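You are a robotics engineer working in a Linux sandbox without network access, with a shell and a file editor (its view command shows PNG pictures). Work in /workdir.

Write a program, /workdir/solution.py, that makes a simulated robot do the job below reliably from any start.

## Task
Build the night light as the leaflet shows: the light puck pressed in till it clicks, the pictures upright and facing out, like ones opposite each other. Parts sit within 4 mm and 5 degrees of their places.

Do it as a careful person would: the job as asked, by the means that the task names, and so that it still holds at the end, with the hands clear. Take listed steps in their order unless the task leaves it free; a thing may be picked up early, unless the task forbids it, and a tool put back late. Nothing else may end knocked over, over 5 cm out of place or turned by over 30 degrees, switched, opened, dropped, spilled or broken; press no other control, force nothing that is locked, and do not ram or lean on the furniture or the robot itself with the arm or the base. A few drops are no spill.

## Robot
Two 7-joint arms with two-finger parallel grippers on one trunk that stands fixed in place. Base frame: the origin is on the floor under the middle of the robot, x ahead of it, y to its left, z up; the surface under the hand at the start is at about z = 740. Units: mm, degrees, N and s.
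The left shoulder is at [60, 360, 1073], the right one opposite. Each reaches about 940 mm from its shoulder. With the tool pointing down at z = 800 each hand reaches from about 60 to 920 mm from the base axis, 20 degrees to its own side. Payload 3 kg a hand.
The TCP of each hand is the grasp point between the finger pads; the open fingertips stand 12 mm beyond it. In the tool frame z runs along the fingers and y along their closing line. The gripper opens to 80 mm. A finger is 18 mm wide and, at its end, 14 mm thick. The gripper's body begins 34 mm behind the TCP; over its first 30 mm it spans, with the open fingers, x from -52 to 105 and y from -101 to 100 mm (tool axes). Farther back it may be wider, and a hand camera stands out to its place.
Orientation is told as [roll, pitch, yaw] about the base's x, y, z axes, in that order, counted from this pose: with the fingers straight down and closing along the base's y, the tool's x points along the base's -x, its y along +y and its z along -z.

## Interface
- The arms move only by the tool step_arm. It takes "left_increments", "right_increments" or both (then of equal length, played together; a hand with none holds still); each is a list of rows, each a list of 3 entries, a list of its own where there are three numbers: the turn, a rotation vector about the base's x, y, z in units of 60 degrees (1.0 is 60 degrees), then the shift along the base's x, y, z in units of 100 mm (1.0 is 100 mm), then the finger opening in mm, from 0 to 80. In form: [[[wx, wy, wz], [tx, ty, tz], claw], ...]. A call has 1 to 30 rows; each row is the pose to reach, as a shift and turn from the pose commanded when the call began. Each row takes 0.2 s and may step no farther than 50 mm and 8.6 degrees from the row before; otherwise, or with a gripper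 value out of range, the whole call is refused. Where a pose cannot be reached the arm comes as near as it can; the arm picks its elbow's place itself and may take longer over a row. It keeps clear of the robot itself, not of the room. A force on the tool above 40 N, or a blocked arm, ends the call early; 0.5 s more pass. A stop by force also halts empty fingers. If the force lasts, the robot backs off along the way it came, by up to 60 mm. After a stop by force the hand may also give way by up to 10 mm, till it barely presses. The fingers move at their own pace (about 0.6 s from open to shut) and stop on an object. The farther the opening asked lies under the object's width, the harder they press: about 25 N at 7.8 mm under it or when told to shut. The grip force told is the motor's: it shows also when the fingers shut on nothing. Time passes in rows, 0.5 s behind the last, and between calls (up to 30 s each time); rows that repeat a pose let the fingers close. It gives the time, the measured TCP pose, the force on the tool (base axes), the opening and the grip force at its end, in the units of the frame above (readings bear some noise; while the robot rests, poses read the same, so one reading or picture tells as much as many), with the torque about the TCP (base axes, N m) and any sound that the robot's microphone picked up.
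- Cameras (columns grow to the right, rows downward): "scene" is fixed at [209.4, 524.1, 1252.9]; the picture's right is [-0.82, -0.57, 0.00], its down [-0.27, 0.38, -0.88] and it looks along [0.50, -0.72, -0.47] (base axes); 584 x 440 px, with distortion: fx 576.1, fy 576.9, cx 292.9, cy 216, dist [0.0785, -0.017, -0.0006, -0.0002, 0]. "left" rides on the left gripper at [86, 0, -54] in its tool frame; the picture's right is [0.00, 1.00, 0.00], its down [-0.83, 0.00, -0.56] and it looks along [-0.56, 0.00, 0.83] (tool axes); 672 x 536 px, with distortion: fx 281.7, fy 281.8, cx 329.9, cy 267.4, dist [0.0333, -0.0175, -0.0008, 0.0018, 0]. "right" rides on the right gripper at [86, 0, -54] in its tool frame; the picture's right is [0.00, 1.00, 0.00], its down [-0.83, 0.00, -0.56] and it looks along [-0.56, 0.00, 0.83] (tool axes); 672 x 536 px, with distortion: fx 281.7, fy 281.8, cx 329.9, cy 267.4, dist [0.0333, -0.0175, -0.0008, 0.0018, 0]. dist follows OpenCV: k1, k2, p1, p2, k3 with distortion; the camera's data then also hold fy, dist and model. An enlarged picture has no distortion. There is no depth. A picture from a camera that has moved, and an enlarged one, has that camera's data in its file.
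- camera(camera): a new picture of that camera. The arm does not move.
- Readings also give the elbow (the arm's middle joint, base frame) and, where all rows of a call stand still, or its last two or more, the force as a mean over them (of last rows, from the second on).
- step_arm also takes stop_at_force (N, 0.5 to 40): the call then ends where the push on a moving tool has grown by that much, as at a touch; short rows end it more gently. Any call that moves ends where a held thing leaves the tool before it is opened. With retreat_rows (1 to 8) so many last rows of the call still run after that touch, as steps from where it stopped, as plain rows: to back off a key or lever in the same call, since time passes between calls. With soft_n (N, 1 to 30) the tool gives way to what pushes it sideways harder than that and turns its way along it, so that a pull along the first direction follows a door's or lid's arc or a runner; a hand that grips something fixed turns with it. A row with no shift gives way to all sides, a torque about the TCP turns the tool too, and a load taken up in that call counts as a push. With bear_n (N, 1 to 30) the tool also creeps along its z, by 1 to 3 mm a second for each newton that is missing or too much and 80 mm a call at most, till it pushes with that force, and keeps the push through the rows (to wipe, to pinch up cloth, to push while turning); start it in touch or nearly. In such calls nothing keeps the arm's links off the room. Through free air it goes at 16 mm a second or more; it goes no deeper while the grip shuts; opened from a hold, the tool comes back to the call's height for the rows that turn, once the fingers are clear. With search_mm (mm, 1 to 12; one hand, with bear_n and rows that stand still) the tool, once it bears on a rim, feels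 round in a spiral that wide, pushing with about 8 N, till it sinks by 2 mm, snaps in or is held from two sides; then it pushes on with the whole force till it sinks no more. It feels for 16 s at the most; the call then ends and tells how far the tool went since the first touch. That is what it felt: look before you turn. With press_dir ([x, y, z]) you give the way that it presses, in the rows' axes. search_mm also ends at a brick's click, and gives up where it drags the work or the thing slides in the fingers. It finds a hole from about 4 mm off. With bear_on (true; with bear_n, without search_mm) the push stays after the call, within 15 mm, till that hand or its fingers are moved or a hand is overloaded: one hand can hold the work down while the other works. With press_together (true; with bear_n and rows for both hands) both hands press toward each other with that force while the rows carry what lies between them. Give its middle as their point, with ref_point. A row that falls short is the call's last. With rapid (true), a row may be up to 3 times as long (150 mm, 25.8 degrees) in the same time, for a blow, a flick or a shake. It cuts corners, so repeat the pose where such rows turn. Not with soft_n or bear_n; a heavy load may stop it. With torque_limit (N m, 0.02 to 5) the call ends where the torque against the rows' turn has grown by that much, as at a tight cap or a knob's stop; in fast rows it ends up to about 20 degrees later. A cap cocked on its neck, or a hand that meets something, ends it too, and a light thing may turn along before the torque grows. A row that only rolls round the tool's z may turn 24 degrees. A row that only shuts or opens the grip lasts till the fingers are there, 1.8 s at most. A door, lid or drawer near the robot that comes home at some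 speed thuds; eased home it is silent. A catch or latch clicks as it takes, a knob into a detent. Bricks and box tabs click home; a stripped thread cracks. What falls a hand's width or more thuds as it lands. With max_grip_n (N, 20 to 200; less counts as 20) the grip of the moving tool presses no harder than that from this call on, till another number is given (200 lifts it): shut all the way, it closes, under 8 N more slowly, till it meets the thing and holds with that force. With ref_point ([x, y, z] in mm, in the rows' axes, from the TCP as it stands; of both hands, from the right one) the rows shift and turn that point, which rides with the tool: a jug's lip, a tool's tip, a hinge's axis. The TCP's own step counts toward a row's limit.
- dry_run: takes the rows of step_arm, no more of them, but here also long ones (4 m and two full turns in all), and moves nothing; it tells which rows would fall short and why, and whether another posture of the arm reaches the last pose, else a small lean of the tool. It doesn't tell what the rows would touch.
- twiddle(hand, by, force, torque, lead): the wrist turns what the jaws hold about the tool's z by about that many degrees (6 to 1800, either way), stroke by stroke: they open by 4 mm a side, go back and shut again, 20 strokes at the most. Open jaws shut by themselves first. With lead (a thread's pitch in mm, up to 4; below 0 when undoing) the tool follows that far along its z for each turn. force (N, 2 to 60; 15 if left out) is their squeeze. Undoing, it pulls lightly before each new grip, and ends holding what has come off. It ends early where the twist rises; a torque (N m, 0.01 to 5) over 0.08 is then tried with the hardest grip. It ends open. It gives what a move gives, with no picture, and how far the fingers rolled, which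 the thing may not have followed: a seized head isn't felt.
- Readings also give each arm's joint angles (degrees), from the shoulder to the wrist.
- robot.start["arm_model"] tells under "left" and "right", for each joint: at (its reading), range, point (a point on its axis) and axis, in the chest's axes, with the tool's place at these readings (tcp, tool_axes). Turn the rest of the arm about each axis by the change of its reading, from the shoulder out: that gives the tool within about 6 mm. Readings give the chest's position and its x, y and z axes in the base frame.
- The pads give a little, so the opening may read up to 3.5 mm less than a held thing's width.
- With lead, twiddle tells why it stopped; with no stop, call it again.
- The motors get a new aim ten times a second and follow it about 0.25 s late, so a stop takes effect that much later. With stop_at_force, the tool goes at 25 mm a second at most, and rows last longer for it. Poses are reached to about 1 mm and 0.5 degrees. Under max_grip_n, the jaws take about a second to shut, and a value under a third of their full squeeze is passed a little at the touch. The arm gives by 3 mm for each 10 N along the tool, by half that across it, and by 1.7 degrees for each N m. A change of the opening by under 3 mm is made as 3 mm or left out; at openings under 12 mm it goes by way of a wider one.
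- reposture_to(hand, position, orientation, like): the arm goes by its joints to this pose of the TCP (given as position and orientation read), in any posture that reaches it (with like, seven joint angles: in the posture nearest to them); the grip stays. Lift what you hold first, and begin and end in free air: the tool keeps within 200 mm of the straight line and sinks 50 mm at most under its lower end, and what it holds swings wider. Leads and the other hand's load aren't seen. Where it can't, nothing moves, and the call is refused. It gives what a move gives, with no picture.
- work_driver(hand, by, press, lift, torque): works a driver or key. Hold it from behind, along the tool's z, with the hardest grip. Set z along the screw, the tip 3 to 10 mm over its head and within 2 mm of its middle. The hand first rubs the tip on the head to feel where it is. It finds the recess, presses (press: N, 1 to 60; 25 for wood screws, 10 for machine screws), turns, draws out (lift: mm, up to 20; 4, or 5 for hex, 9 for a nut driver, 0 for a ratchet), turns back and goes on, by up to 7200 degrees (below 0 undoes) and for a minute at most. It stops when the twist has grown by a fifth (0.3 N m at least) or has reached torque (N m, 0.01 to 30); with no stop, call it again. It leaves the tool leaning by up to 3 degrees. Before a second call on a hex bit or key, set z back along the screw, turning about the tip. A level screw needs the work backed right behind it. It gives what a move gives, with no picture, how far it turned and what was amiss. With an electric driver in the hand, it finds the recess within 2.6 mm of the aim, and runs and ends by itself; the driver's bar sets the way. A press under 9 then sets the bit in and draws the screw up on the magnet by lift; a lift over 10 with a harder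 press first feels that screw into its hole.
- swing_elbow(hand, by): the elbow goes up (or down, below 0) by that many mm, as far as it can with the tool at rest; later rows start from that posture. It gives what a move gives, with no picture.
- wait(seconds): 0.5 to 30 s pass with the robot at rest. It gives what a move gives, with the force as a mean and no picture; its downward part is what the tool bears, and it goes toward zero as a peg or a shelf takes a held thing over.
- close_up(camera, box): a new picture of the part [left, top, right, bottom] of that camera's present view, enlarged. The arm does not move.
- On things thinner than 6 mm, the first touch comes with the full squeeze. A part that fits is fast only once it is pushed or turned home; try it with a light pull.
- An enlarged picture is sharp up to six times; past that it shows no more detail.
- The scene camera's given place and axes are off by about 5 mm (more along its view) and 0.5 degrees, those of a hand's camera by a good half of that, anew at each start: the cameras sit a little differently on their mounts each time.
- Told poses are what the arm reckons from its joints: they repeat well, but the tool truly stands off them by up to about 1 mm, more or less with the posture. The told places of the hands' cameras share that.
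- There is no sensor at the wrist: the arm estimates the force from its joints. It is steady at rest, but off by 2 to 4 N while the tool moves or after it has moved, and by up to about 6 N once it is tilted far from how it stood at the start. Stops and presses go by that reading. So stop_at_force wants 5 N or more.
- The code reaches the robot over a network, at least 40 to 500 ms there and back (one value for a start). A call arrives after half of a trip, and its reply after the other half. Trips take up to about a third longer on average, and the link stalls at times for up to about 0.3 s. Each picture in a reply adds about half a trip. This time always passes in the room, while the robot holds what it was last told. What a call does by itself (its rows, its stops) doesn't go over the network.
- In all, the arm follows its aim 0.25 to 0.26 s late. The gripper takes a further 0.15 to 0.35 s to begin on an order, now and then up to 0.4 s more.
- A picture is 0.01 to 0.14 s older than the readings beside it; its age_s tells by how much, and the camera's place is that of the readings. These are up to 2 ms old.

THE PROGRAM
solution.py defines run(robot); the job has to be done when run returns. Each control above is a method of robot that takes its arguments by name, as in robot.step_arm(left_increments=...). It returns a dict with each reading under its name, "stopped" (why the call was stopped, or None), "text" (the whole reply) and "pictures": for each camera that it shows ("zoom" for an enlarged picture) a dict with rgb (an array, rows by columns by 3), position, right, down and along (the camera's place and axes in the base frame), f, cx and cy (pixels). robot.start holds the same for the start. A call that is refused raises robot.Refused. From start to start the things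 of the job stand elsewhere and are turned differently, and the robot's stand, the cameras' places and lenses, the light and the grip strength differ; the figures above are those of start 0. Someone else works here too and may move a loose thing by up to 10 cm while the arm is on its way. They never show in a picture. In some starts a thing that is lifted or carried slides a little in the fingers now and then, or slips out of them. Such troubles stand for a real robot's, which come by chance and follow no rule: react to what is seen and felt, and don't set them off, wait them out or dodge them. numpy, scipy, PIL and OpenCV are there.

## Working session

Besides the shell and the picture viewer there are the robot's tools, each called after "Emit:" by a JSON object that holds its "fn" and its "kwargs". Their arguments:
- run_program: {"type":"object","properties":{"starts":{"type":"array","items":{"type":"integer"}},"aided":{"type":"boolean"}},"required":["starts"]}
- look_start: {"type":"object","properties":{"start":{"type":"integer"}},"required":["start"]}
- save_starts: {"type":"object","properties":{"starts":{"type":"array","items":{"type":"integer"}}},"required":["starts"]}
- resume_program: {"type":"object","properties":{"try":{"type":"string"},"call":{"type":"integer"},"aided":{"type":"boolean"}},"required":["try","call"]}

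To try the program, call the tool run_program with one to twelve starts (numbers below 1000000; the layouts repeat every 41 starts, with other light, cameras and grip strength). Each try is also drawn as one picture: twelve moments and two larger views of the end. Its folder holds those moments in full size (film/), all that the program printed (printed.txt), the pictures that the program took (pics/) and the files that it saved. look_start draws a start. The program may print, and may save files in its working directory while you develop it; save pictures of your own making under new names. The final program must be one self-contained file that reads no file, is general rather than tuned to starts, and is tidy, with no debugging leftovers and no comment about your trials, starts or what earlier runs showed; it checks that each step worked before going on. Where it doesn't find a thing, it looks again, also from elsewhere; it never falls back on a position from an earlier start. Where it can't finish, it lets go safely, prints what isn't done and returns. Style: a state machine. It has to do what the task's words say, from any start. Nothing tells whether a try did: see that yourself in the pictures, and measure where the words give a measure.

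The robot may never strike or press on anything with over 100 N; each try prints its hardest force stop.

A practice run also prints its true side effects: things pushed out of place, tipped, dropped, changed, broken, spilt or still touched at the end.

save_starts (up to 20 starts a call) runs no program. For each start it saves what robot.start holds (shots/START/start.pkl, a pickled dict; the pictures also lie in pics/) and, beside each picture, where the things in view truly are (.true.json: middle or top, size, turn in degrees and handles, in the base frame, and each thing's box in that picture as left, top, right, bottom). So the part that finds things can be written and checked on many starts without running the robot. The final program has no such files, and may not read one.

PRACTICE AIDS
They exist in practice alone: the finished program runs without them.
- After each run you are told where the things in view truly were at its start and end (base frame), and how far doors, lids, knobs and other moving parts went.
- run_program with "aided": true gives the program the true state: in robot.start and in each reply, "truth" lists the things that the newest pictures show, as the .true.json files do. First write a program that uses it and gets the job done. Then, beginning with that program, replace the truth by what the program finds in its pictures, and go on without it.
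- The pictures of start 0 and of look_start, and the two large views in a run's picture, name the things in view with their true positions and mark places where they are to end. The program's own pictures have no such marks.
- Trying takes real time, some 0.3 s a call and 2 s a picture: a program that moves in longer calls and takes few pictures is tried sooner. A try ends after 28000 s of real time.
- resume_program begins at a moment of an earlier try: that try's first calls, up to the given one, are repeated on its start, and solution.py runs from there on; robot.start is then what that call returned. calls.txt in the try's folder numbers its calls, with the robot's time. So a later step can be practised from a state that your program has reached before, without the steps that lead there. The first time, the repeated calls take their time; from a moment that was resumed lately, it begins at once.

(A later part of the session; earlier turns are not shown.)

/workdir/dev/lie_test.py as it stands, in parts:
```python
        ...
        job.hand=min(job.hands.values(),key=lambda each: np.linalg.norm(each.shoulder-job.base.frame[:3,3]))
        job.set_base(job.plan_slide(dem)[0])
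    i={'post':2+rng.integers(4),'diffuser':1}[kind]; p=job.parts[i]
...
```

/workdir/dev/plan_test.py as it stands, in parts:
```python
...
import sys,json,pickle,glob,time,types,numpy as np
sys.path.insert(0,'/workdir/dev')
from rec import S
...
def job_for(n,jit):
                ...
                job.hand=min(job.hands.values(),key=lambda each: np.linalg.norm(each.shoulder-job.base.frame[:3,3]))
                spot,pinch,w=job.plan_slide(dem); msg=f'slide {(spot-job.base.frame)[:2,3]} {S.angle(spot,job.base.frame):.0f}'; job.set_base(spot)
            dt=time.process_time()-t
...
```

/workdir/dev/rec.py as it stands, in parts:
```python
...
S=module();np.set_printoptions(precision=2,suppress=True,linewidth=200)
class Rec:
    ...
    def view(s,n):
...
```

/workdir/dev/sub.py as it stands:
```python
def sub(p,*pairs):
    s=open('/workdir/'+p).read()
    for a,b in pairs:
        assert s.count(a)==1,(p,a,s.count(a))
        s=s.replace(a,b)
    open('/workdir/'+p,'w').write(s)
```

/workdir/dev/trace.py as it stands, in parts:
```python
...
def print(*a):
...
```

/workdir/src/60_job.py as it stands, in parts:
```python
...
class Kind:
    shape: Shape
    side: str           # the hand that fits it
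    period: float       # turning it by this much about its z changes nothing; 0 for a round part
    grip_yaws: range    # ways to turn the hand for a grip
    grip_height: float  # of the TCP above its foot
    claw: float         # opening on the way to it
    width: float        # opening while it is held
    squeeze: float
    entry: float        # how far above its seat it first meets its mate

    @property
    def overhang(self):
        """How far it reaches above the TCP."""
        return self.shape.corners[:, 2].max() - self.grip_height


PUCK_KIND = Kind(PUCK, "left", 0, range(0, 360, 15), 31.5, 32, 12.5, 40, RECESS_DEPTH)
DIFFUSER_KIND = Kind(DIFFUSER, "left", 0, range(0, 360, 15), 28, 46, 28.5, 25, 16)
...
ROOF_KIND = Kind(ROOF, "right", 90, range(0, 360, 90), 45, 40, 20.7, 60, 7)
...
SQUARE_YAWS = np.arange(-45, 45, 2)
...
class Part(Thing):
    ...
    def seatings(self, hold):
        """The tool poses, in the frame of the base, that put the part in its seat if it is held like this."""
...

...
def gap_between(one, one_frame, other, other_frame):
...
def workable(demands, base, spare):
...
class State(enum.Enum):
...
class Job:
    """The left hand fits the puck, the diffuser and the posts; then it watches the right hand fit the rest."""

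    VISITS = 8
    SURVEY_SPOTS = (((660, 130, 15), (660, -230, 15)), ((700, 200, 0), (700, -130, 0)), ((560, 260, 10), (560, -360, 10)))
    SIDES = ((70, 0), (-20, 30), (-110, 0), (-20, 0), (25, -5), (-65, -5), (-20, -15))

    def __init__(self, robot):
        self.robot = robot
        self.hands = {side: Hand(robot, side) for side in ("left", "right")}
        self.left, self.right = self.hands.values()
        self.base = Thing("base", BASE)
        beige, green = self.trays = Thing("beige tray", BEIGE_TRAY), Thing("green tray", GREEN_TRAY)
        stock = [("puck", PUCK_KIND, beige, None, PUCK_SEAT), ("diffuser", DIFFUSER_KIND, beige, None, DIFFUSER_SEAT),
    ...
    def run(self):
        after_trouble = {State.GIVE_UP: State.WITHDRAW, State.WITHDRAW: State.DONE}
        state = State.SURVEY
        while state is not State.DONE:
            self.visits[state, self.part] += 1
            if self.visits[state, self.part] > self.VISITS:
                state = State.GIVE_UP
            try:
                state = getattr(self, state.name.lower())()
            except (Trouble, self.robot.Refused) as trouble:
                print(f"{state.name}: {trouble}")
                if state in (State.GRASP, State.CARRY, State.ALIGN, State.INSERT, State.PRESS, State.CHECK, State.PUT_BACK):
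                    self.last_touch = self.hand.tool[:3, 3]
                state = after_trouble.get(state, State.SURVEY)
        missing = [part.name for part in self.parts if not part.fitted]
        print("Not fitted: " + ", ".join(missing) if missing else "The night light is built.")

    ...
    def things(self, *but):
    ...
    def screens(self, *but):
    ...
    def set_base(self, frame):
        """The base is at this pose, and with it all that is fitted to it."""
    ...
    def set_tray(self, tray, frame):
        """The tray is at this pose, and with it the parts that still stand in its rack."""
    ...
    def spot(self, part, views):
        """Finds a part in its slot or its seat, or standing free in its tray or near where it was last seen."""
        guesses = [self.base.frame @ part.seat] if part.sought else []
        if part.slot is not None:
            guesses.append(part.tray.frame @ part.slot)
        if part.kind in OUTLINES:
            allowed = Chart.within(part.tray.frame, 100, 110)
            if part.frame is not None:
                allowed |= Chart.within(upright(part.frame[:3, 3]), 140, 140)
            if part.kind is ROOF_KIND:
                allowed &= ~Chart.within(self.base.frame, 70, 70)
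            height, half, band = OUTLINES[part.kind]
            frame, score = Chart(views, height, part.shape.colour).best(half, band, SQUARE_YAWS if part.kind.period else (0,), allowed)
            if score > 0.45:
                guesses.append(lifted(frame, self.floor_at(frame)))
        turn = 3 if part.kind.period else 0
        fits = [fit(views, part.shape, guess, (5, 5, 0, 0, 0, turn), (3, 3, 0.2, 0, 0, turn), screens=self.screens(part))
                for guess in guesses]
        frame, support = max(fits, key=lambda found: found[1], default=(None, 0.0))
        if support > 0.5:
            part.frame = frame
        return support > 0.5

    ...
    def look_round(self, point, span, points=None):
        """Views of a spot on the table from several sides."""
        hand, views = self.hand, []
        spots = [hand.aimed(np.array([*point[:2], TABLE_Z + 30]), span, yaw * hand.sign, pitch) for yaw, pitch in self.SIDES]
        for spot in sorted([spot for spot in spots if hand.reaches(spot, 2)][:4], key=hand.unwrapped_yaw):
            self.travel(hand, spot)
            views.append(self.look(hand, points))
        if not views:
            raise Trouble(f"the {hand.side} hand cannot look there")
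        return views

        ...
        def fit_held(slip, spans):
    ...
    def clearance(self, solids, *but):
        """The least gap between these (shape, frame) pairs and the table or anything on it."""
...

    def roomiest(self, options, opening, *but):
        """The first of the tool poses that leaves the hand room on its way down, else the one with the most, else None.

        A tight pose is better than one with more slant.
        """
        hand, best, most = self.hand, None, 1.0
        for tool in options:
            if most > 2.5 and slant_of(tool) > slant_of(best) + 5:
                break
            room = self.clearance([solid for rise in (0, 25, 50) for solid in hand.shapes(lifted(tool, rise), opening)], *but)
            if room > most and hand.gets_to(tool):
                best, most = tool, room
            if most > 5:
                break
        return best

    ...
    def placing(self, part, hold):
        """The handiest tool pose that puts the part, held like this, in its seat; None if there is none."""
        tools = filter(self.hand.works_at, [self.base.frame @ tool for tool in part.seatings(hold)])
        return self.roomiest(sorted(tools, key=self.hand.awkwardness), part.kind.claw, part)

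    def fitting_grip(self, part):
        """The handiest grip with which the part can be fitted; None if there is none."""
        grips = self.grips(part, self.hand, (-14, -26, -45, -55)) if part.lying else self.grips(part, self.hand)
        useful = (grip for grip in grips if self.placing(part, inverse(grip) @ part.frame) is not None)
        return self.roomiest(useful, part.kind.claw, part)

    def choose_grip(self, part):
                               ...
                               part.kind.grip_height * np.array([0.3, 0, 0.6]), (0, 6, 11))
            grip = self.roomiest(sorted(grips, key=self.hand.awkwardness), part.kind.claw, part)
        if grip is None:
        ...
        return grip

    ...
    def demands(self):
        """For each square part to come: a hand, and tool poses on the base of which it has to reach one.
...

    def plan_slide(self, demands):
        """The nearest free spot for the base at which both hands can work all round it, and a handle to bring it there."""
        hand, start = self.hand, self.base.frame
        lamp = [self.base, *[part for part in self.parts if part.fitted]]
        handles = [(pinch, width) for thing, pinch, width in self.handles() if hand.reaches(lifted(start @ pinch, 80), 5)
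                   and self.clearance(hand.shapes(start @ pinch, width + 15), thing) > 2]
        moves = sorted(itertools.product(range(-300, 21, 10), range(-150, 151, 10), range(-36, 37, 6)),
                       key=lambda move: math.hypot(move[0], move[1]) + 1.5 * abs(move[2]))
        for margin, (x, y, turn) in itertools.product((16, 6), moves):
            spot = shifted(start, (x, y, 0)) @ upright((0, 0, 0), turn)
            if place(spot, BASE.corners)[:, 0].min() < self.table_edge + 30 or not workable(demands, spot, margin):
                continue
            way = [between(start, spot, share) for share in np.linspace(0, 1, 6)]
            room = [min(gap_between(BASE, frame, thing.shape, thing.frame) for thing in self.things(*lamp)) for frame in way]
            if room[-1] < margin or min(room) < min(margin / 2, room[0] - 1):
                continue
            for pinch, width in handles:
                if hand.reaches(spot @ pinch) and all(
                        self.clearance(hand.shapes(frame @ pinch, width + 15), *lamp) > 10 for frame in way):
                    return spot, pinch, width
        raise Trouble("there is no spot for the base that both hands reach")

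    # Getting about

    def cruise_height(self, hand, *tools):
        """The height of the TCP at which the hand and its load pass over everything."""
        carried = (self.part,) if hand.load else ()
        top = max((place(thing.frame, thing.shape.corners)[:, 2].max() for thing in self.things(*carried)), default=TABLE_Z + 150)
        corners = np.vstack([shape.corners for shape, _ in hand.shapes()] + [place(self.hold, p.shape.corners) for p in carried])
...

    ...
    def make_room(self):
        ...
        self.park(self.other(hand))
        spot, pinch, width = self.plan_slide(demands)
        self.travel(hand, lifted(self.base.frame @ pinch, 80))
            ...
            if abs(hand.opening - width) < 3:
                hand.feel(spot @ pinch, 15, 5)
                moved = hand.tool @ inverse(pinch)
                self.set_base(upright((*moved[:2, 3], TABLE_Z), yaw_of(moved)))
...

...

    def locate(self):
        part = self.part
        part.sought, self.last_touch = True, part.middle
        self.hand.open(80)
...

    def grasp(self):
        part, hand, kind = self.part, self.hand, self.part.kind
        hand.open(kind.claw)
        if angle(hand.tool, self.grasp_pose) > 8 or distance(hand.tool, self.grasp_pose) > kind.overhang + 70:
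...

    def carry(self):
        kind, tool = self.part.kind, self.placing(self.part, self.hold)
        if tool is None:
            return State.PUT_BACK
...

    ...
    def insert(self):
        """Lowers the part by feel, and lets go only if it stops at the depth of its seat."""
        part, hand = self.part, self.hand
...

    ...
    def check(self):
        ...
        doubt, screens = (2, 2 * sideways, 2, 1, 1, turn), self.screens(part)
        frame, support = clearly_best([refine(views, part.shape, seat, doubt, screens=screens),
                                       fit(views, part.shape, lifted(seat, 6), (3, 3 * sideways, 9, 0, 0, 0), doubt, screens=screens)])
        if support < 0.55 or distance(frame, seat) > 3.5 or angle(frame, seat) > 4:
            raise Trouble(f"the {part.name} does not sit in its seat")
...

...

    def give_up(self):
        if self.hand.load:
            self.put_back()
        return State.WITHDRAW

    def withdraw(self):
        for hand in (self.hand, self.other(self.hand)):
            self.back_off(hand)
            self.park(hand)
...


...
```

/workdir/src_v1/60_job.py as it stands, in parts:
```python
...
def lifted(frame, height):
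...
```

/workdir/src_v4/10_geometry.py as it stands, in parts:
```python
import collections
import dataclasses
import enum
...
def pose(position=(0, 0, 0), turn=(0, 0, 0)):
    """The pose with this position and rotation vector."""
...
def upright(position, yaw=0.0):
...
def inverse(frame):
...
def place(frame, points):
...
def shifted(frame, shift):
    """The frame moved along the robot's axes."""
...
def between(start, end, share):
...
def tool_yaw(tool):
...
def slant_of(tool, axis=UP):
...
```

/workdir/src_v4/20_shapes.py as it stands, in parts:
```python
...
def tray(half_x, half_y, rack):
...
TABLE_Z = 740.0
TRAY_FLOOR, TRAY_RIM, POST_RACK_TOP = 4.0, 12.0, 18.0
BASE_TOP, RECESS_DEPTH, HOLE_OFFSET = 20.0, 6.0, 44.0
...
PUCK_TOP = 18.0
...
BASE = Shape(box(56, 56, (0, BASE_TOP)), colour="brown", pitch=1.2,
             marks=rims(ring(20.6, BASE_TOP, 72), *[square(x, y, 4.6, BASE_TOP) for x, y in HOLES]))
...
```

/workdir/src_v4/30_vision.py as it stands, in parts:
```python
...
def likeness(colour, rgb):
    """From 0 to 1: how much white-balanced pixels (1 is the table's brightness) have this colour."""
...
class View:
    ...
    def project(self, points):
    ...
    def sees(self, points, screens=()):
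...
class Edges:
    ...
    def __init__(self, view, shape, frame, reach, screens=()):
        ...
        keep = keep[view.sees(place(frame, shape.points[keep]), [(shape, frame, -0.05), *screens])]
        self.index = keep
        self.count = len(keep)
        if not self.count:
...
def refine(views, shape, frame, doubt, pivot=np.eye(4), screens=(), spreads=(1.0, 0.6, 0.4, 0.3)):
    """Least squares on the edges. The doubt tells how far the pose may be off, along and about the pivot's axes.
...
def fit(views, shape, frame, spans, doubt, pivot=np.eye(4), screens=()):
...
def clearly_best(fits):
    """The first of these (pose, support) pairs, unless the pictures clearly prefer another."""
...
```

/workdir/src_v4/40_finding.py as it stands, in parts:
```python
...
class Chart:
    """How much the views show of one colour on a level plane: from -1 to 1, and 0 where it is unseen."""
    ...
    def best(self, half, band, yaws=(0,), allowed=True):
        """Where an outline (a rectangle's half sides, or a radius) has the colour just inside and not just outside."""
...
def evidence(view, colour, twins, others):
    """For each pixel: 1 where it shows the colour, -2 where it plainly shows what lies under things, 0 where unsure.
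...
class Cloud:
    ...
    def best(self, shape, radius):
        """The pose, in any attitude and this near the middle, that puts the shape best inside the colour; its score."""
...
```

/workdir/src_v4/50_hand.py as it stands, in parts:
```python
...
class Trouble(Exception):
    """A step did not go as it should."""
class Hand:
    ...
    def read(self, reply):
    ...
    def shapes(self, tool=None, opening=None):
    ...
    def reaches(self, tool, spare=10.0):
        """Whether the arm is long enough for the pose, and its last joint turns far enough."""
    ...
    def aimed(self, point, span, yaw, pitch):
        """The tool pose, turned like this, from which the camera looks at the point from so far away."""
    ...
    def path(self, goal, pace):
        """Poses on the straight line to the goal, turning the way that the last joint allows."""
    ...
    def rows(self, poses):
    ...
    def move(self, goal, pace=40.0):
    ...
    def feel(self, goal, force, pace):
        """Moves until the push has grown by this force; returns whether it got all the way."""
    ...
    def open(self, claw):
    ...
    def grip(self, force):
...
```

```bash
cd /workdir && (timeout 570 python3 -u dev/plan_test.py 7 1 > /tmp/p1.txt 2>&1 & timeout 570 python3 -u dev/plan_test.py 7 3 > /tmp/p2.txt 2>&1; wait); for f in /tmp/p1.txt /tmp/p2.txt; do echo $f; tail -n +20 $f | cut -c1-220; done
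```

```text
/tmp/p1.txt
19 ok slide [-90.  50.] 0 1.1s
1 10 FAIL there is no spot for the base that both hands reach base [828.37 -97.05] -25 [([732.0, 133.0], -10), ([719.0, -291.0], 16)] ['puck'] 148s
9 ok slide [-50.  40.] 0 post:14 0.4s
6 ok  panel:14 0.1s
8 ok slide [-30.  20.] 0 diffuser:14 post:14 0.2s
/tmp/p2.txt
19 ok slide [-90.  50.] 0 0.9s
8 ok slide [-60. -10.] 12 diffuser:14 post:14 0.9s
10 ok slide [-220.    0.] 30 29.3s
15 ok slide [-30.  20.] 30 19.7s
1 ok slide [-50.  10.] 24 panel:14 0.8s
15 ok slide [-40.  30.] 18 22.6s
1 ok slide [-90. -20.] 24 panel:26 1.9s
7 ok slide [-40.   0.] 12 diffuser:14 28.7s
8 ok slide [-40.  20.] 0 diffuser:14 post:14 0.4s
8 ok slide [-70.  10.] 12 diffuser:14 post:14 post:14 0.9s
9 ok slide [-130.  -10.] 0 post:14 3.5s
```

```bash
cd /workdir && cat > /tmp/e4.py <<'EOF'
import sys; sys.path.insert(0,'/workdir/dev')
from sub import sub
s=open('/workdir/src/60_job.py').read()
a=s.index('    def plan_slide'); b=s.index('    # Getting about')
new='''    def plan_slide(self, demands):
        """A way for the base, straight or round a corner, to the nearest free spot that suits both hands; and a handle."""
        hand, start = self.hand, self.base.frame
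        lamp = [self.base, *[part for part in self.parts if part.fitted]]
        handles = [(pinch, width) for thing, pinch, width in self.handles() if hand.reaches(lifted(start @ pinch, 80), 5)
                   and self.clearance(hand.shapes(start @ pinch, width + 15), thing) > 2]
        moves = sorted(itertools.product(range(-300, 21, 10), range(-150, 151, 10), range(-36, 37, 6)),
                       key=lambda move: math.hypot(move[0], move[1]) + 1.5 * abs(move[2]))

        def free(frames, margin):
            return all(gap_between(BASE, frame, thing.shape, thing.frame) >= margin
                       for frame in frames for thing in self.things(*lamp))

        room = min(gap_between(BASE, start, thing.shape, thing.frame) for thing in self.things(*lamp))
        for margin, (x, y, turn) in itertools.product((16, 6), moves):
            spot = shifted(start, (x, y, 0)) @ upright((0, 0, 0), turn)
            on_table = place(spot, BASE.corners)[:, 0].min() > self.table_edge + 30
            if not (on_table and workable(demands, spot, margin) and free([spot], margin)):
                continue
            for stops in ([spot], [shifted(spot, (-x, 0, 0)), spot]):
                way = [between(*leg, share) for leg in zip([start] + stops, stops) for share in np.linspace(0, 1, 6)]
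                for pinch, width in handles if free(way, min(margin / 2, room - 1)) else ():
                    if all(hand.reaches(stop @ pinch) for stop in stops) and all(
                            self.clearance(hand.shapes(frame @ pinch, width + 15), *lamp) > 10 for frame in way):
                        return stops, pinch, width
        raise Trouble("there is no spot for the base that both hands reach")

'''
open('/workdir/src/60_job.py','w').write(s[:a]+new+s[b:])
sub('src/60_job.py',
('''        spot, pinch, width = self.plan_slide(demands)''','''        stops, pinch, width = self.plan_slide(demands)'''),
('''                hand.feel(spot @ pinch, 15, 5)
''','''                for stop in stops:
                    if not hand.feel(stop @ pinch, 15, 5):
                        break
'''))
sub('dev/plan_test.py',("spot,pinch,w=job.plan_slide(dem); msg=f'slide ","stops,pinch,w=job.plan_slide(dem); spot=stops[-1]; msg=f'slide{len(stops)} "))
sub('dev/lie_test.py',("job.plan_slide(dem)[0]","job.plan_slide(dem)[0][-1]"))
EOF
python3 /tmp/e4.py; (timeout 570 python3 -u dev/plan_test.py 7 1 > /tmp/p1.txt 2>&1 & timeout 570 python3 -u dev/plan_test.py 7 3 > /tmp/p2.txt 2>&1; wait); head -20 /tmp/p1.txt | cut -c1-80; for f in /tmp/p1.txt /tmp/p2.txt; do echo $f; tail -n +21 $f | cut -c1-220; done
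```

```text
0 ok slide1 [-10.  10.] 0 puck:14 diffuser:26 0.4s
1 ok slide1 [-40.  40.] 0 0.5s
2 ok slide1 [0. 0.] 30 0.4s
3 ok slide1 [ 0. 10.] 36 0.6s
4 ok slide1 [-60.  30.] 24 0.8s
5 ok slide1 [0. 0.] 24 0.3s
6 ok slide1 [-10.   0.] 12 0.3s
7 ok slide1 [-60.  10.] 12 diffuser:14 0.6s
8 ok slide1 [-80.  30.] 0 diffuser:14 0.4s
9 ok slide1 [-90.   0.] 0 0.6s
10 ok slide1 [-190.   20.] 0 1.8s
11 ok slide1 [-60.   0.] 0 0.4s
12 ok slide1 [-80.  40.] 0 diffuser:14 0.5s
13 ok slide1 [-70.  60.] 24 puck:26 1.0s
14 ok  0.1s
15 ok slide1 [-50.  10.] 18 0.5s
16 ok  puck:14 0.1s
17 ok  0.1s
18 ok slide1 [-90.  20.] 0 1.0s
19 ok slide1 [-90.  50.] 0 0.8s
/tmp/p1.txt
1 10 FAIL there is no spot for the base that both hands reach base [828.37 -97.05] -25 [([732.0, 133.0], -10), ([719.0, -291.0], 16)] ['puck'] 136s
9 ok slide1 [-50.  40.] 0 post:14 0.5s
6 ok  panel:14 0.1s
8 ok slide1 [-30.  20.] 0 diffuser:14 post:14 0.3s
1 of 117
/tmp/p2.txt
8 ok slide1 [-60. -10.] 12 diffuser:14 post:14 0.7s
10 ok slide2 [-290.  -20.] 36 13.8s
1 ok slide1 [-50.  10.] 24 panel:14 0.7s
15 ok slide1 [-40.  30.] 18 8.9s
1 ok slide1 [-90. -20.] 24 panel:26 2.2s
7 ok slide2 [-190.    0.] 30 diffuser:14 11.9s
8 ok slide1 [-40.  20.] 0 diffuser:14 post:14 0.4s
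8 ok slide1 [-70.  10.] 12 diffuser:14 post:14 post:14 0.6s
9 ok slide1 [-130.  -10.] 0 post:14 1.7s
15 ok slide1 [-10.  10.] 0 8.5s
0 of 116
```

```bash
cd /workdir && cat > /tmp/d3.py <<'EOF'
import sys,itertools; sys.argv=sys.argv[:1]
sys.path.insert(0,'/workdir/dev')
import plan_test as P, numpy as np
from plan_test import S
job=P.job_for(10,0)
job.set_tray(job.trays[0],S.upright((732,133,740),-10)); job.set_tray(job.trays[1],S.upright((719,-291,740),16))
job.parts[0].frame=job.trays[0].frame@S.upright((-40,40,4));job.parts[1].frame=job.trays[0].frame@S.upright((-40,-60,4));job.parts[-1].frame=job.trays[1].frame@S.upright((0,-50,4))
job.set_base(S.upright((828.4,-97,740),-25)); start=job.base.frame
dem=job.demands()
for h in job.hands.values():
  job.hand=h; print(h.side,np.linalg.norm(h.shoulder-start[:3,3]))
  for thing,pinch,w in job.handles():
    if h.reaches(S.lifted(start@pinch,80),5): print('  ',round(S.tool_yaw(start@pinch)),round(S.slant_of(pinch)),round(job.clearance(h.shapes(start@pinch,50),thing),1))
for x in range(-300,-100,20):
  print(x,''.join('#' if any(S.workable(dem,f,6) and min(S.gap_between(S.BASE,f,t.shape,t.frame) for t in job.trays)>6 for f in [S.shifted(start,(x,y,0))@S.upright((0,0,0),t) for t in range(-36,37,12)]) else '.' for y in range(-60,120,10)))
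EOF
python3 /tmp/d3.py
```

```text
left 954.031739513943
right 877.7793344571288
   65 0 -8.4
   155 0 -11.4
   -25 0 -11.4
   155 25 21.3
   155 25 -20.3
   65 15 -9.8
   -25 15 -20.2
-300 ##################
-280 ##################
-260 ..################
-240 ...#############..
-220 ...#############..
-200 .....##########...
-180 ......#########...
-160 ........######....
-140 ...........###....
-120 ..................
```

```bash
cd /workdir && cat > /tmp/e5.py <<'EOF'
import sys; sys.path.insert(0,'/workdir/dev')
from sub import sub
s=open('/workdir/src/60_job.py').read()
a=s.index('    def plan_slide'); b=s.index('    # Getting about')
new='''    def plan_slide(self, demands):
        """The nearest free spot for the base at which both hands can work all round it, and a handle to bring it there."""
        hand, start = self.hand, self.base.frame
        lamp = [self.base, *[part for part in self.parts if part.fitted]]
        handles = [(pinch, width) for thing, pinch, width in self.handles() if hand.reaches(lifted(start @ pinch, 80), 5)
                   and self.clearance(hand.shapes(start @ pinch, width + 15), thing) > 2]
        moves = sorted(itertools.product(range(-300, 21, 10), range(-150, 151, 10), range(-36, 37, 6)),
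                       key=lambda move: math.hypot(move[0], move[1]) + 1.5 * abs(move[2]))

        def room(frame):
            return min(gap_between(BASE, frame, thing.shape, thing.frame) for thing in self.things(*lamp))

        at_start = room(start)
        for margin, (x, y, turn) in itertools.product((16, 6), moves):
            spot = shifted(start, (x, y, 0)) @ upright((0, 0, 0), turn)
            on_table = place(spot, BASE.corners)[:, 0].min() > self.table_edge + 30
            if not (on_table and workable(demands, spot, margin) and room(spot) > margin):
                continue
            way = [between(start, spot, share) for share in np.linspace(0, 1, 6)]
            if any(room(frame) < min(margin / 2, at_start - 1) for frame in way):
                continue
            for pinch, width in handles:
                if hand.reaches(spot @ pinch) and all(
                        self.clearance(hand.shapes(frame @ pinch, width + 15), *lamp) > 10 for frame in way):
                    return spot, pinch, width
        raise Trouble("there is no spot for the base that both hands reach")

'''
open('/workdir/src/60_job.py','w').write(s[:a]+new+s[b:])
sub('src/60_job.py',
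('''        stops, pinch, width = self.plan_slide(demands)''','''        spot, pinch, width = self.plan_slide(demands)'''),
('''                for stop in stops:
                    if not hand.feel(stop @ pinch, 15, 5):
                        break
''','''                hand.feel(spot @ pinch, 15, 5)
'''))
sub('dev/plan_test.py',("stops,pinch,w=job.plan_slide(dem); spot=stops[-1]; msg=f'slide{len(stops)} ","spot,pinch,w=job.plan_slide(dem); msg=f'slide "))
sub('dev/lie_test.py',("job.plan_slide(dem)[0][-1]","job.plan_slide(dem)[0]"))
EOF
python3 /tmp/e5.py; python3 dev/plan_test.py 1 | cut -c1-60 | paste - - ; python3 build.py; python3 - <<'EOF'
import ast,re,collections
t=open('/workdir/solution.py').read()
words=collections.Counter(re.findall(r'[A-Za-z_]\w*',t))
tree=ast.parse(t)
names=set()
for n in ast.walk(tree):
    if isinstance(n,(ast.FunctionDef,ast.ClassDef)): names.add(n.name)
    if isinstance(n,ast.Name) and isinstance(n.ctx,ast.Store): names.add(n.id)
    if isinstance(n,ast.Attribute) and isinstance(n.ctx,ast.Store): names.add(n.attr)
    if isinstance(n,ast.arg): names.add(n.arg)
    if isinstance(n,ast.alias): names.add(n.name)
used=collections.Counter([n.id for n in ast.walk(tree) if isinstance(n,ast.Name) and isinstance(n.ctx,ast.Load)]+[n.attr for n in ast.walk(tree) if isinstance(n,ast.Attribute) and isinstance(n.ctx,ast.Load)])
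print('unused',[n for n in names if not used[n]])
for i,l in enumerate(t.split('\n')):
    if len(l)>130: print(i+1,len(l),l.strip()[:90])
print(len(t.split('\n')), sum(len(l)>120 for l in t.split('\n')))
EOF
```

```text
0 ok slide [-10.  10.] 0 puck:14 diffuser:26 0.3s	1 ok slide [-40.  40.] 0 0.5s
2 ok slide [0. 0.] 30 0.4s	3 ok slide [ 0. 10.] 36 0.6s
4 ok slide [-60.  30.] 24 1.0s	5 ok slide [0. 0.] 24 0.3s
6 ok slide [-10.   0.] 12 0.3s	7 ok slide [-60.  10.] 12 diffuser:14 0.6s
8 ok slide [-80.  30.] 0 diffuser:14 0.6s	9 ok slide [-90.   0.] 0 1.0s
10 ok slide [-190.   20.] 0 3.1s	11 ok slide [-60.   0.] 0 0.4s
12 ok slide [-80.  40.] 0 diffuser:14 0.8s	13 ok slide [-70.  60.] 24 puck:26 1.5s
14 ok  0.1s	15 ok slide [-50.  10.] 18 0.7s
16 ok  puck:14 0.1s	17 ok  0.1s
18 ok slide [-90.  20.] 0 1.0s	19 ok slide [-90.  50.] 0 1.1s
0 of 20	
unused ['give_up', 'grasp', 'locate', 'numpy', 'align', 'next_part', 'seek', 'survey', '__init__', 'carry', 'press', 'withdraw', 'make_room', 'insert', 'check', 'index', '_']
533 142 total += view.sees(points) * ndimage.map_coordinates(evidence(view, colour, twins, others)
986 135 frame, score = Chart(views, height, part.shape.colour).best(half, band, SQUARE_YAWS if par
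999 134 inside = [np.abs(place(inverse(tray.frame), frame[:3, 3])[:2]) < tray.shape.corners[:, :2]
1461 135 fit(views, part.shape, lifted(seat, 6), (3, 3 * sideways, 9, 0, 0, 0), doubt, screens=scre
1492 29
```

```bash
cd /workdir && awk 'length>120 {print FILENAME":"FNR": "$0}' src/*.py
```

```text
src/30_vision.py:183:             step = np.linalg.solve(rows.T * trust @ rows + np.diag(stiffness), rows.T * trust @ offsets - stiffness * moved)
src/40_finding.py:70:     ground = np.max([likeness(each, rgb) for each in ("green", "brown", "beige")] + [likeness("grey", rgb) * (1 - rough)], axis=0)
src/40_finding.py:85:             total += view.sees(points) * ndimage.map_coordinates(evidence(view, colour, twins, others), view.project(points).T[::-1], order=1)
src/40_finding.py:99:             scores = ndimage.map_coordinates(self.values, ((points - self.corner) / self.STEP).T, order=1, cval=-1).mean(axis=0)
src/40_finding.py:102:             shakes = spread * dice.normal(size=(2, 15 * len(best), 3)) * np.repeat(np.arange(15) > 0, len(best))[:, None]
src/50_hand.py:25:         told[:3, :3] = Rotation.from_matrix(np.column_stack([picture[k] for k in ("right", "down", "along")])).as_matrix()
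src/60_job.py:30: OUTLINES = {PUCK_KIND: (TRAY_FLOOR + PUCK_TOP, 20, 10), DIFFUSER_KIND: (32, 16, 12), ROOF_KIND: (BASE_TOP, (56, 56), 12)}
src/60_job.py:79:         return [self.seat @ upright((0, 0, 0), yaw) @ inverse(hold) for yaw in np.arange(0, 360, self.kind.period or 15)]
src/60_job.py:133:     SURVEY_SPOTS = (((660, 130, 15), (660, -230, 15)), ((700, 200, 0), (700, -130, 0)), ((560, 260, 10), (560, -360, 10)))
src/60_job.py:167:                 if state in (State.GRASP, State.CARRY, State.ALIGN, State.INSERT, State.PRESS, State.CHECK, State.PUT_BACK):
src/60_job.py:179:         return [thing for thing in (self.base, *self.trays, *self.parts) if thing.frame is not None and thing not in but]
src/60_job.py:257:             frame, score = Chart(views, height, part.shape.colour).best(half, band, SQUARE_YAWS if part.kind.period else (0,), allowed)
src/60_job.py:261:         fits = [fit(views, part.shape, guess, (5, 5, 0, 0, 0, turn), (3, 3, 0.2, 0, 0, turn), screens=self.screens(part))
src/60_job.py:270:         inside = [np.abs(place(inverse(tray.frame), frame[:3, 3])[:2]) < tray.shape.corners[:, :2].max(axis=0) for tray in self.trays]
src/60_job.py:286:                 frame, support = fit([view], part.shape, part.frame, (span, span, 0, 0, 0, turn), (3, 3, 0.2, 0, 0, turn),
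src/60_job.py:294:         """Finds the part closely, from above its grip if it shows from there; a panel is looked at aslant, to see its face."""
src/60_job.py:310:         spots = [hand.aimed(np.array([*point[:2], TABLE_Z + 30]), span, yaw * hand.sign, pitch) for yaw, pitch in self.SIDES]
src/60_job.py:323:         guesses = [frame for frame, score in (cloud.best(part.shape, radius) for radius in (30, 100, 210)) if score > 0.08]
src/60_job.py:378:             return fit(views, part.shape, hand.tool @ slip @ self.hold, spans, doubt, inverse(self.hold), self.screens(part))
src/60_job.py:380:         found = clearly_best([fit_held(pose(), (4, 0, 4, 0, 4, 0)), fit_held(pose((0, 0, slide)), (8, 0, slide + 3, 0, 0, 0))])
src/60_job.py:411:             room = self.clearance([solid for rise in (0, 25, 50) for solid in hand.shapes(lifted(tool, rise), opening)], *but)
src/60_job.py:485:             found.append((hand, [tool for grip in sure or straight for tool in part.seatings(inverse(grip) @ part.frame)]))
src/60_job.py:497:         """The nearest free spot for the base at which both hands can work all round it, and a handle to bring it there."""
src/60_job.py:500:         handles = [(pinch, width) for thing, pinch, width in self.handles() if hand.reaches(lifted(start @ pinch, 80), 5)
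src/60_job.py:528:         top = max((place(thing.frame, thing.shape.corners)[:, 2].max() for thing in self.things(*carried)), default=TABLE_Z + 150)
src/60_job.py:529:         corners = np.vstack([shape.corners for shape, _ in hand.shapes()] + [place(self.hold, p.shape.corners) for p in carried])
src/60_job.py:530:         return top + 18 + sum(part.kind.overhang for part in carried) - min((corners @ tool[2, :3]).min() for tool in tools)
src/60_job.py:606:         hand = self.hand = min(self.hands.values(), key=lambda each: np.linalg.norm(each.shoulder - self.base.frame[:3, 3]))
src/60_job.py:732:                                        fit(views, part.shape, lifted(seat, 6), (3, 3 * sideways, 9, 0, 0, 0), doubt, screens=screens)])
```

```bash
cd /workdir && grep -n '\.index' dev/*.py | head -5; cat > /tmp/e6.py <<'EOF'
import sys; sys.path.insert(0,'/workdir/dev')
from sub import sub
sub('src/10_geometry.py',('''import collections
''','''"""Builds the night light by its leaflet: puck, diffuser, four posts, four picture panels, roof.

The hands' cameras find the things by colour, then closely by fitting the edges of their shapes. Each part is
measured again in the fingers, lowered into its seat by feel and looked at afterwards. Job is the state machine;
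after any trouble it surveys the table anew.
"""

import collections
'''))
sub('src/30_vision.py',
('''        self.index = keep
''',''),
('''            step = np.linalg.solve(rows.T * trust @ rows + np.diag(stiffness), rows.T * trust @ offsets - stiffness * moved)
''','''            weighted = rows.T * trust
            step = np.linalg.solve(weighted @ rows + np.diag(stiffness), weighted @ offsets - stiffness * moved)
'''))
sub('src/40_finding.py',
('''    ground = np.max([likeness(each, rgb) for each in ("green", "brown", "beige")] + [likeness("grey", rgb) * (1 - rough)], axis=0)
''','''    table = likeness("grey", rgb) * (1 - rough)
    ground = np.max([table, *[likeness(each, rgb) for each in ("green", "brown", "beige")]], axis=0)
'''),
('''            total += view.sees(points) * ndimage.map_coordinates(evidence(view, colour, twins, others), view.project(points).T[::-1], order=1)
''','''            votes = evidence(view, colour, twins, others)
            total += view.sees(points) * ndimage.map_coordinates(votes, view.project(points).T[::-1], order=1)
'''),
('''            scores = ndimage.map_coordinates(self.values, ((points - self.corner) / self.STEP).T, order=1, cval=-1).mean(axis=0)
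''','''            places = (points - self.corner) / self.STEP
            scores = ndimage.map_coordinates(self.values, places.T, order=1, cval=-1).mean(axis=0)
'''),
('''            shakes = spread * dice.normal(size=(2, 15 * len(best), 3)) * np.repeat(np.arange(15) > 0, len(best))[:, None]
''','''            shakes = spread * dice.normal(size=(2, 15 * len(best), 3))
            shakes[:, :len(best)] = 0
'''))
sub('src/50_hand.py',
('''        told[:3, :3] = Rotation.from_matrix(np.column_stack([picture[k] for k in ("right", "down", "along")])).as_matrix()
''','''        axes = np.column_stack([picture[axis] for axis in ("right", "down", "along")])
        told[:3, :3] = Rotation.from_matrix(axes).as_matrix()
'''))
sub('src/60_job.py',
('''OUTLINES = {PUCK_KIND: (TRAY_FLOOR + PUCK_TOP, 20, 10), DIFFUSER_KIND: (32, 16, 12), ROOF_KIND: (BASE_TOP, (56, 56), 12)}
''','''OUTLINES = {PUCK_KIND: (TRAY_FLOOR + PUCK_TOP, 20, 10),
            DIFFUSER_KIND: (32, 16, 12),
            ROOF_KIND: (BASE_TOP, (56, 56), 12)}
'''),
('''        return [self.seat @ upright((0, 0, 0), yaw) @ inverse(hold) for yaw in np.arange(0, 360, self.kind.period or 15)]
''','''        return [self.seat @ upright((0, 0, 0), yaw) @ inverse(hold) for yaw in range(0, 360, self.kind.period or 15)]
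'''),
('''    period: float       # turning''','''    period: int         # turning'''),
('''    VISITS = 8
    SURVEY_SPOTS = (((660, 130, 15), (660, -230, 15)), ((700, 200, 0), (700, -130, 0)), ((560, 260, 10), (560, -360, 10)))
''','''    VISITS = 8      # to one state for one part, before the job is given up
    HANDLING = (State.GRASP, State.CARRY, State.ALIGN, State.INSERT, State.PRESS, State.CHECK, State.PUT_BACK)

    # Where the left and the right hand look over the table from: x, y and pitch.
    SURVEY_SPOTS = (((660, 130, 15), (660, -230, 15)),
                    ((700, 200, 0), (700, -130, 0)),
                    ((560, 260, 10), (560, -360, 10)))
    # The yaws and pitches from which a hand looks at one spot.
'''),
('''                if state in (State.GRASP, State.CARRY, State.ALIGN, State.INSERT, State.PRESS, State.CHECK, State.PUT_BACK):
''','''                if state in self.HANDLING:
'''),
('''        after_trouble = {State.GIVE_UP''','''        """Each state is the method of its name, which returns the next state."""
        after_trouble = {State.GIVE_UP'''),
('''        return [thing for thing in (self.base, *self.trays, *self.parts) if thing.frame is not None and thing not in but]
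''','''        return [each for each in (self.base, *self.trays, *self.parts) if each.frame is not None and each not in but]
'''),
('''            frame, score = Chart(views, height, part.shape.colour).best(half, band, SQUARE_YAWS if part.kind.period else (0,), allowed)
''','''            yaws = SQUARE_YAWS if part.kind.period else (0,)
            frame, score = Chart(views, height, part.shape.colour).best(half, band, yaws, allowed)
'''),
('''        turn = 3 if part.kind.period else 0
        fits = [fit(views, part.shape, guess, (5, 5, 0, 0, 0, turn), (3, 3, 0.2, 0, 0, turn), screens=self.screens(part))
''','''        turn, screens = 3 if part.kind.period else 0, self.screens(part)
        fits = [fit(views, part.shape, guess, (5, 5, 0, 0, 0, turn), (3, 3, 0.2, 0, 0, turn), screens=screens)
'''),
('''        inside = [np.abs(place(inverse(tray.frame), frame[:3, 3])[:2]) < tray.shape.corners[:, :2].max(axis=0) for tray in self.trays]
        return TRAY_FLOOR * np.all(inside, axis=1).any()
''','''        for each in self.trays:
            if (np.abs(place(inverse(each.frame), frame[:3, 3])) < each.shape.corners.max(axis=0))[:2].all():
                return TRAY_FLOOR
        return 0.0
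'''),
('''                frame, support = fit([view], part.shape, part.frame, (span, span, 0, 0, 0, turn), (3, 3, 0.2, 0, 0, turn),
                                     level, self.screens(part))
''','''                frame, support = fit([view], part.shape, part.frame, (span, span, 0, 0, 0, turn),
                                     (3, 3, 0.2, 0, 0, turn), level, self.screens(part))
'''),
('''        """Finds the part closely, from above its grip if it shows from there; a panel is looked at aslant, to see its face."""
''','''        """Finds the part closely, from above its grip if it shows from there; a panel aslant, to see its face."""
'''),
('''        hand, views = self.hand, []
        spots = [hand.aimed(np.array([*point[:2], TABLE_Z + 30]), span, yaw * hand.sign, pitch) for yaw, pitch in self.SIDES]
''','''        hand, target, views = self.hand, np.array([*point[:2], TABLE_Z + 30]), []
        spots = [hand.aimed(target, span, yaw * hand.sign, pitch) for yaw, pitch in self.SIDES]
'''),
('''        guesses = [frame for frame, score in (cloud.best(part.shape, radius) for radius in (30, 100, 210)) if score > 0.08]
''','''        found = [cloud.best(part.shape, radius) for radius in (30, 100, 210)]
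        guesses = [frame for frame, score in found if score > 0.08]
'''),
('''            return fit(views, part.shape, hand.tool @ slip @ self.hold, spans, doubt, inverse(self.hold), self.screens(part))
''','''            guess = hand.tool @ slip @ self.hold
            return fit(views, part.shape, guess, spans, doubt, inverse(self.hold), self.screens(part))
'''),
('''        found = clearly_best([fit_held(pose(), (4, 0, 4, 0, 4, 0)), fit_held(pose((0, 0, slide)), (8, 0, slide + 3, 0, 0, 0))])
''','''        found = clearly_best([fit_held(pose(), (4, 0, 4, 0, 4, 0)),
                              fit_held(pose((0, 0, slide)), (8, 0, slide + 3, 0, 0, 0))])
'''),
('''            room = self.clearance([solid for rise in (0, 25, 50) for solid in hand.shapes(lifted(tool, rise), opening)], *but)
''','''            solids = [solid for rise in (0, 25, 50) for solid in hand.shapes(lifted(tool, rise), opening)]
            room = self.clearance(solids, part)
'''),
('''    def roomiest(self, options, opening, *but):''','''    def roomiest(self, options, part):'''),
('''        hand, best, most = self.hand, None, 1.0
''','''        hand, opening, best, most = self.hand, part.kind.claw, None, 1.0
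'''),
('''sorted(tools, key=self.hand.awkwardness), part.kind.claw, part)''','''sorted(tools, key=self.hand.awkwardness), part)'''),
('''self.roomiest(useful, part.kind.claw, part)''','''self.roomiest(useful, part)'''),
('''sorted(grips, key=self.hand.awkwardness), part.kind.claw, part)''','''sorted(grips, key=self.hand.awkwardness), part)'''),
('''            found.append((hand, [tool for grip in sure or straight for tool in part.seatings(inverse(grip) @ part.frame)]))
''','''            holds = [inverse(grip) @ part.frame for grip in sure or straight]
            found.append((hand, [tool for hold in holds for tool in part.seatings(hold)]))
'''),
('''        """The nearest free spot for the base at which both hands can work all round it, and a handle to bring it there."""
''','''        """The nearest free spot for the base at which both hands can work all round it, and a handle to move it by."""
'''),
('''        handles = [(pinch, width) for thing, pinch, width in self.handles() if hand.reaches(lifted(start @ pinch, 80), 5)
''','''        handles = [(pinch, width) for thing, pinch, width in self.handles()
                   if hand.reaches(lifted(start @ pinch, 80), 5)
'''),
('''        top = max((place(thing.frame, thing.shape.corners)[:, 2].max() for thing in self.things(*carried)), default=TABLE_Z + 150)
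        corners = np.vstack([shape.corners for shape, _ in hand.shapes()] + [place(self.hold, p.shape.corners) for p in carried])
        return top + 18 + sum(part.kind.overhang for part in carried) - min((corners @ tool[2, :3]).min() for tool in tools)
''','''        tops = [place(thing.frame, thing.shape.corners)[:, 2].max() for thing in self.things(*carried)]
        corners = np.vstack([shape.corners for shape, _ in hand.shapes()]
                            + [place(self.hold, part.shape.corners) for part in carried])
        hanging = -min((corners @ tool[2, :3]).min() for tool in tools)
        return max(tops, default=TABLE_Z + 150) + 18 + sum(part.kind.overhang for part in carried) + hanging
'''),
('''        hand = self.hand = min(self.hands.values(), key=lambda each: np.linalg.norm(each.shoulder - self.base.frame[:3, 3]))
''','''        hand = self.hand = self.left if self.base.frame[1, 3] > 0 else self.right
'''),
('''        frame, support = clearly_best([refine(views, part.shape, seat, doubt, screens=screens),
                                       fit(views, part.shape, lifted(seat, 6), (3, 3 * sideways, 9, 0, 0, 0), doubt, screens=screens)])
''','''        seated = refine(views, part.shape, seat, doubt, screens=screens)
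        proud = fit(views, part.shape, lifted(seat, 6), (3, 3 * sideways, 9, 0, 0, 0), doubt, screens=screens)
        frame, support = clearly_best([seated, proud])
'''),
('''lets go only if it stops at the depth of its seat."""''','''lets go only once it has reached the depth of its seat."""'''),
('''    def locate(self):
''','''    def locate(self):
        """Finds the part closely, reads it if it is a panel, and chooses a grip."""
'''),
('''    def grasp(self):
''','''    def grasp(self):
        """Looks once more just above the part, comes down by feel, and checks the width of what the fingers hold."""
'''),
('''    def carry(self):
''','''    def carry(self):
        """Brings the part over its seat, if it can be fitted as it is held."""
'''),
('''    def give_up(self):
''','''    def give_up(self):
        """Sets down whatever is held."""
'''),
('''    def withdraw(self):
''','''    def withdraw(self):
        """Takes both hands clear."""
'''))
EOF
python3 /tmp/e6.py && awk 'length>120 {print FILENAME":"FNR": "$0}' src/*.py; python3 dev/plan_test.py 1 | tail -n 1; python3 build.py trace; grep -n "^_shows\|_grasp0\|roomiest" dev/*.py | head
```

```text
dev/drops.py:29:    _DATA.append(dict(name=part.name,index=self.parts.index(part),where=where,true=true,wide=wide,close=close,base=self.base.frame,trays=[t.frame for t in self.trays],frames=[p.frame for p in self.parts],colour=part.colour))
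dev/solution_v2.py:316:        self.index = keep
0 of 20
dev/plan_cmp.py:18:            else: t=job.roomiest(job.placings(p,h),p.kind.claw,p,job.base,*[e for e in job.parts if e.fitted and e.kind in (S.PUCK_KIND,S.DIFFUSER_KIND)])
dev/slip.py:28:_grasp0=Job.grasp
dev/slip.py:32:    return _grasp0(self)
dev/solution_v2.py:965:    def roomiest(self, options, opening, *but):
dev/solution_v2.py:992:        return self.roomiest(grips, part.kind.claw, part)
dev/solution_v2.py:1180:        tool = self.roomiest(self.placings(part, self.hold), part.kind.claw, part, self.base, *low)
dev/trace.py:56:_shows=Job.shows
```

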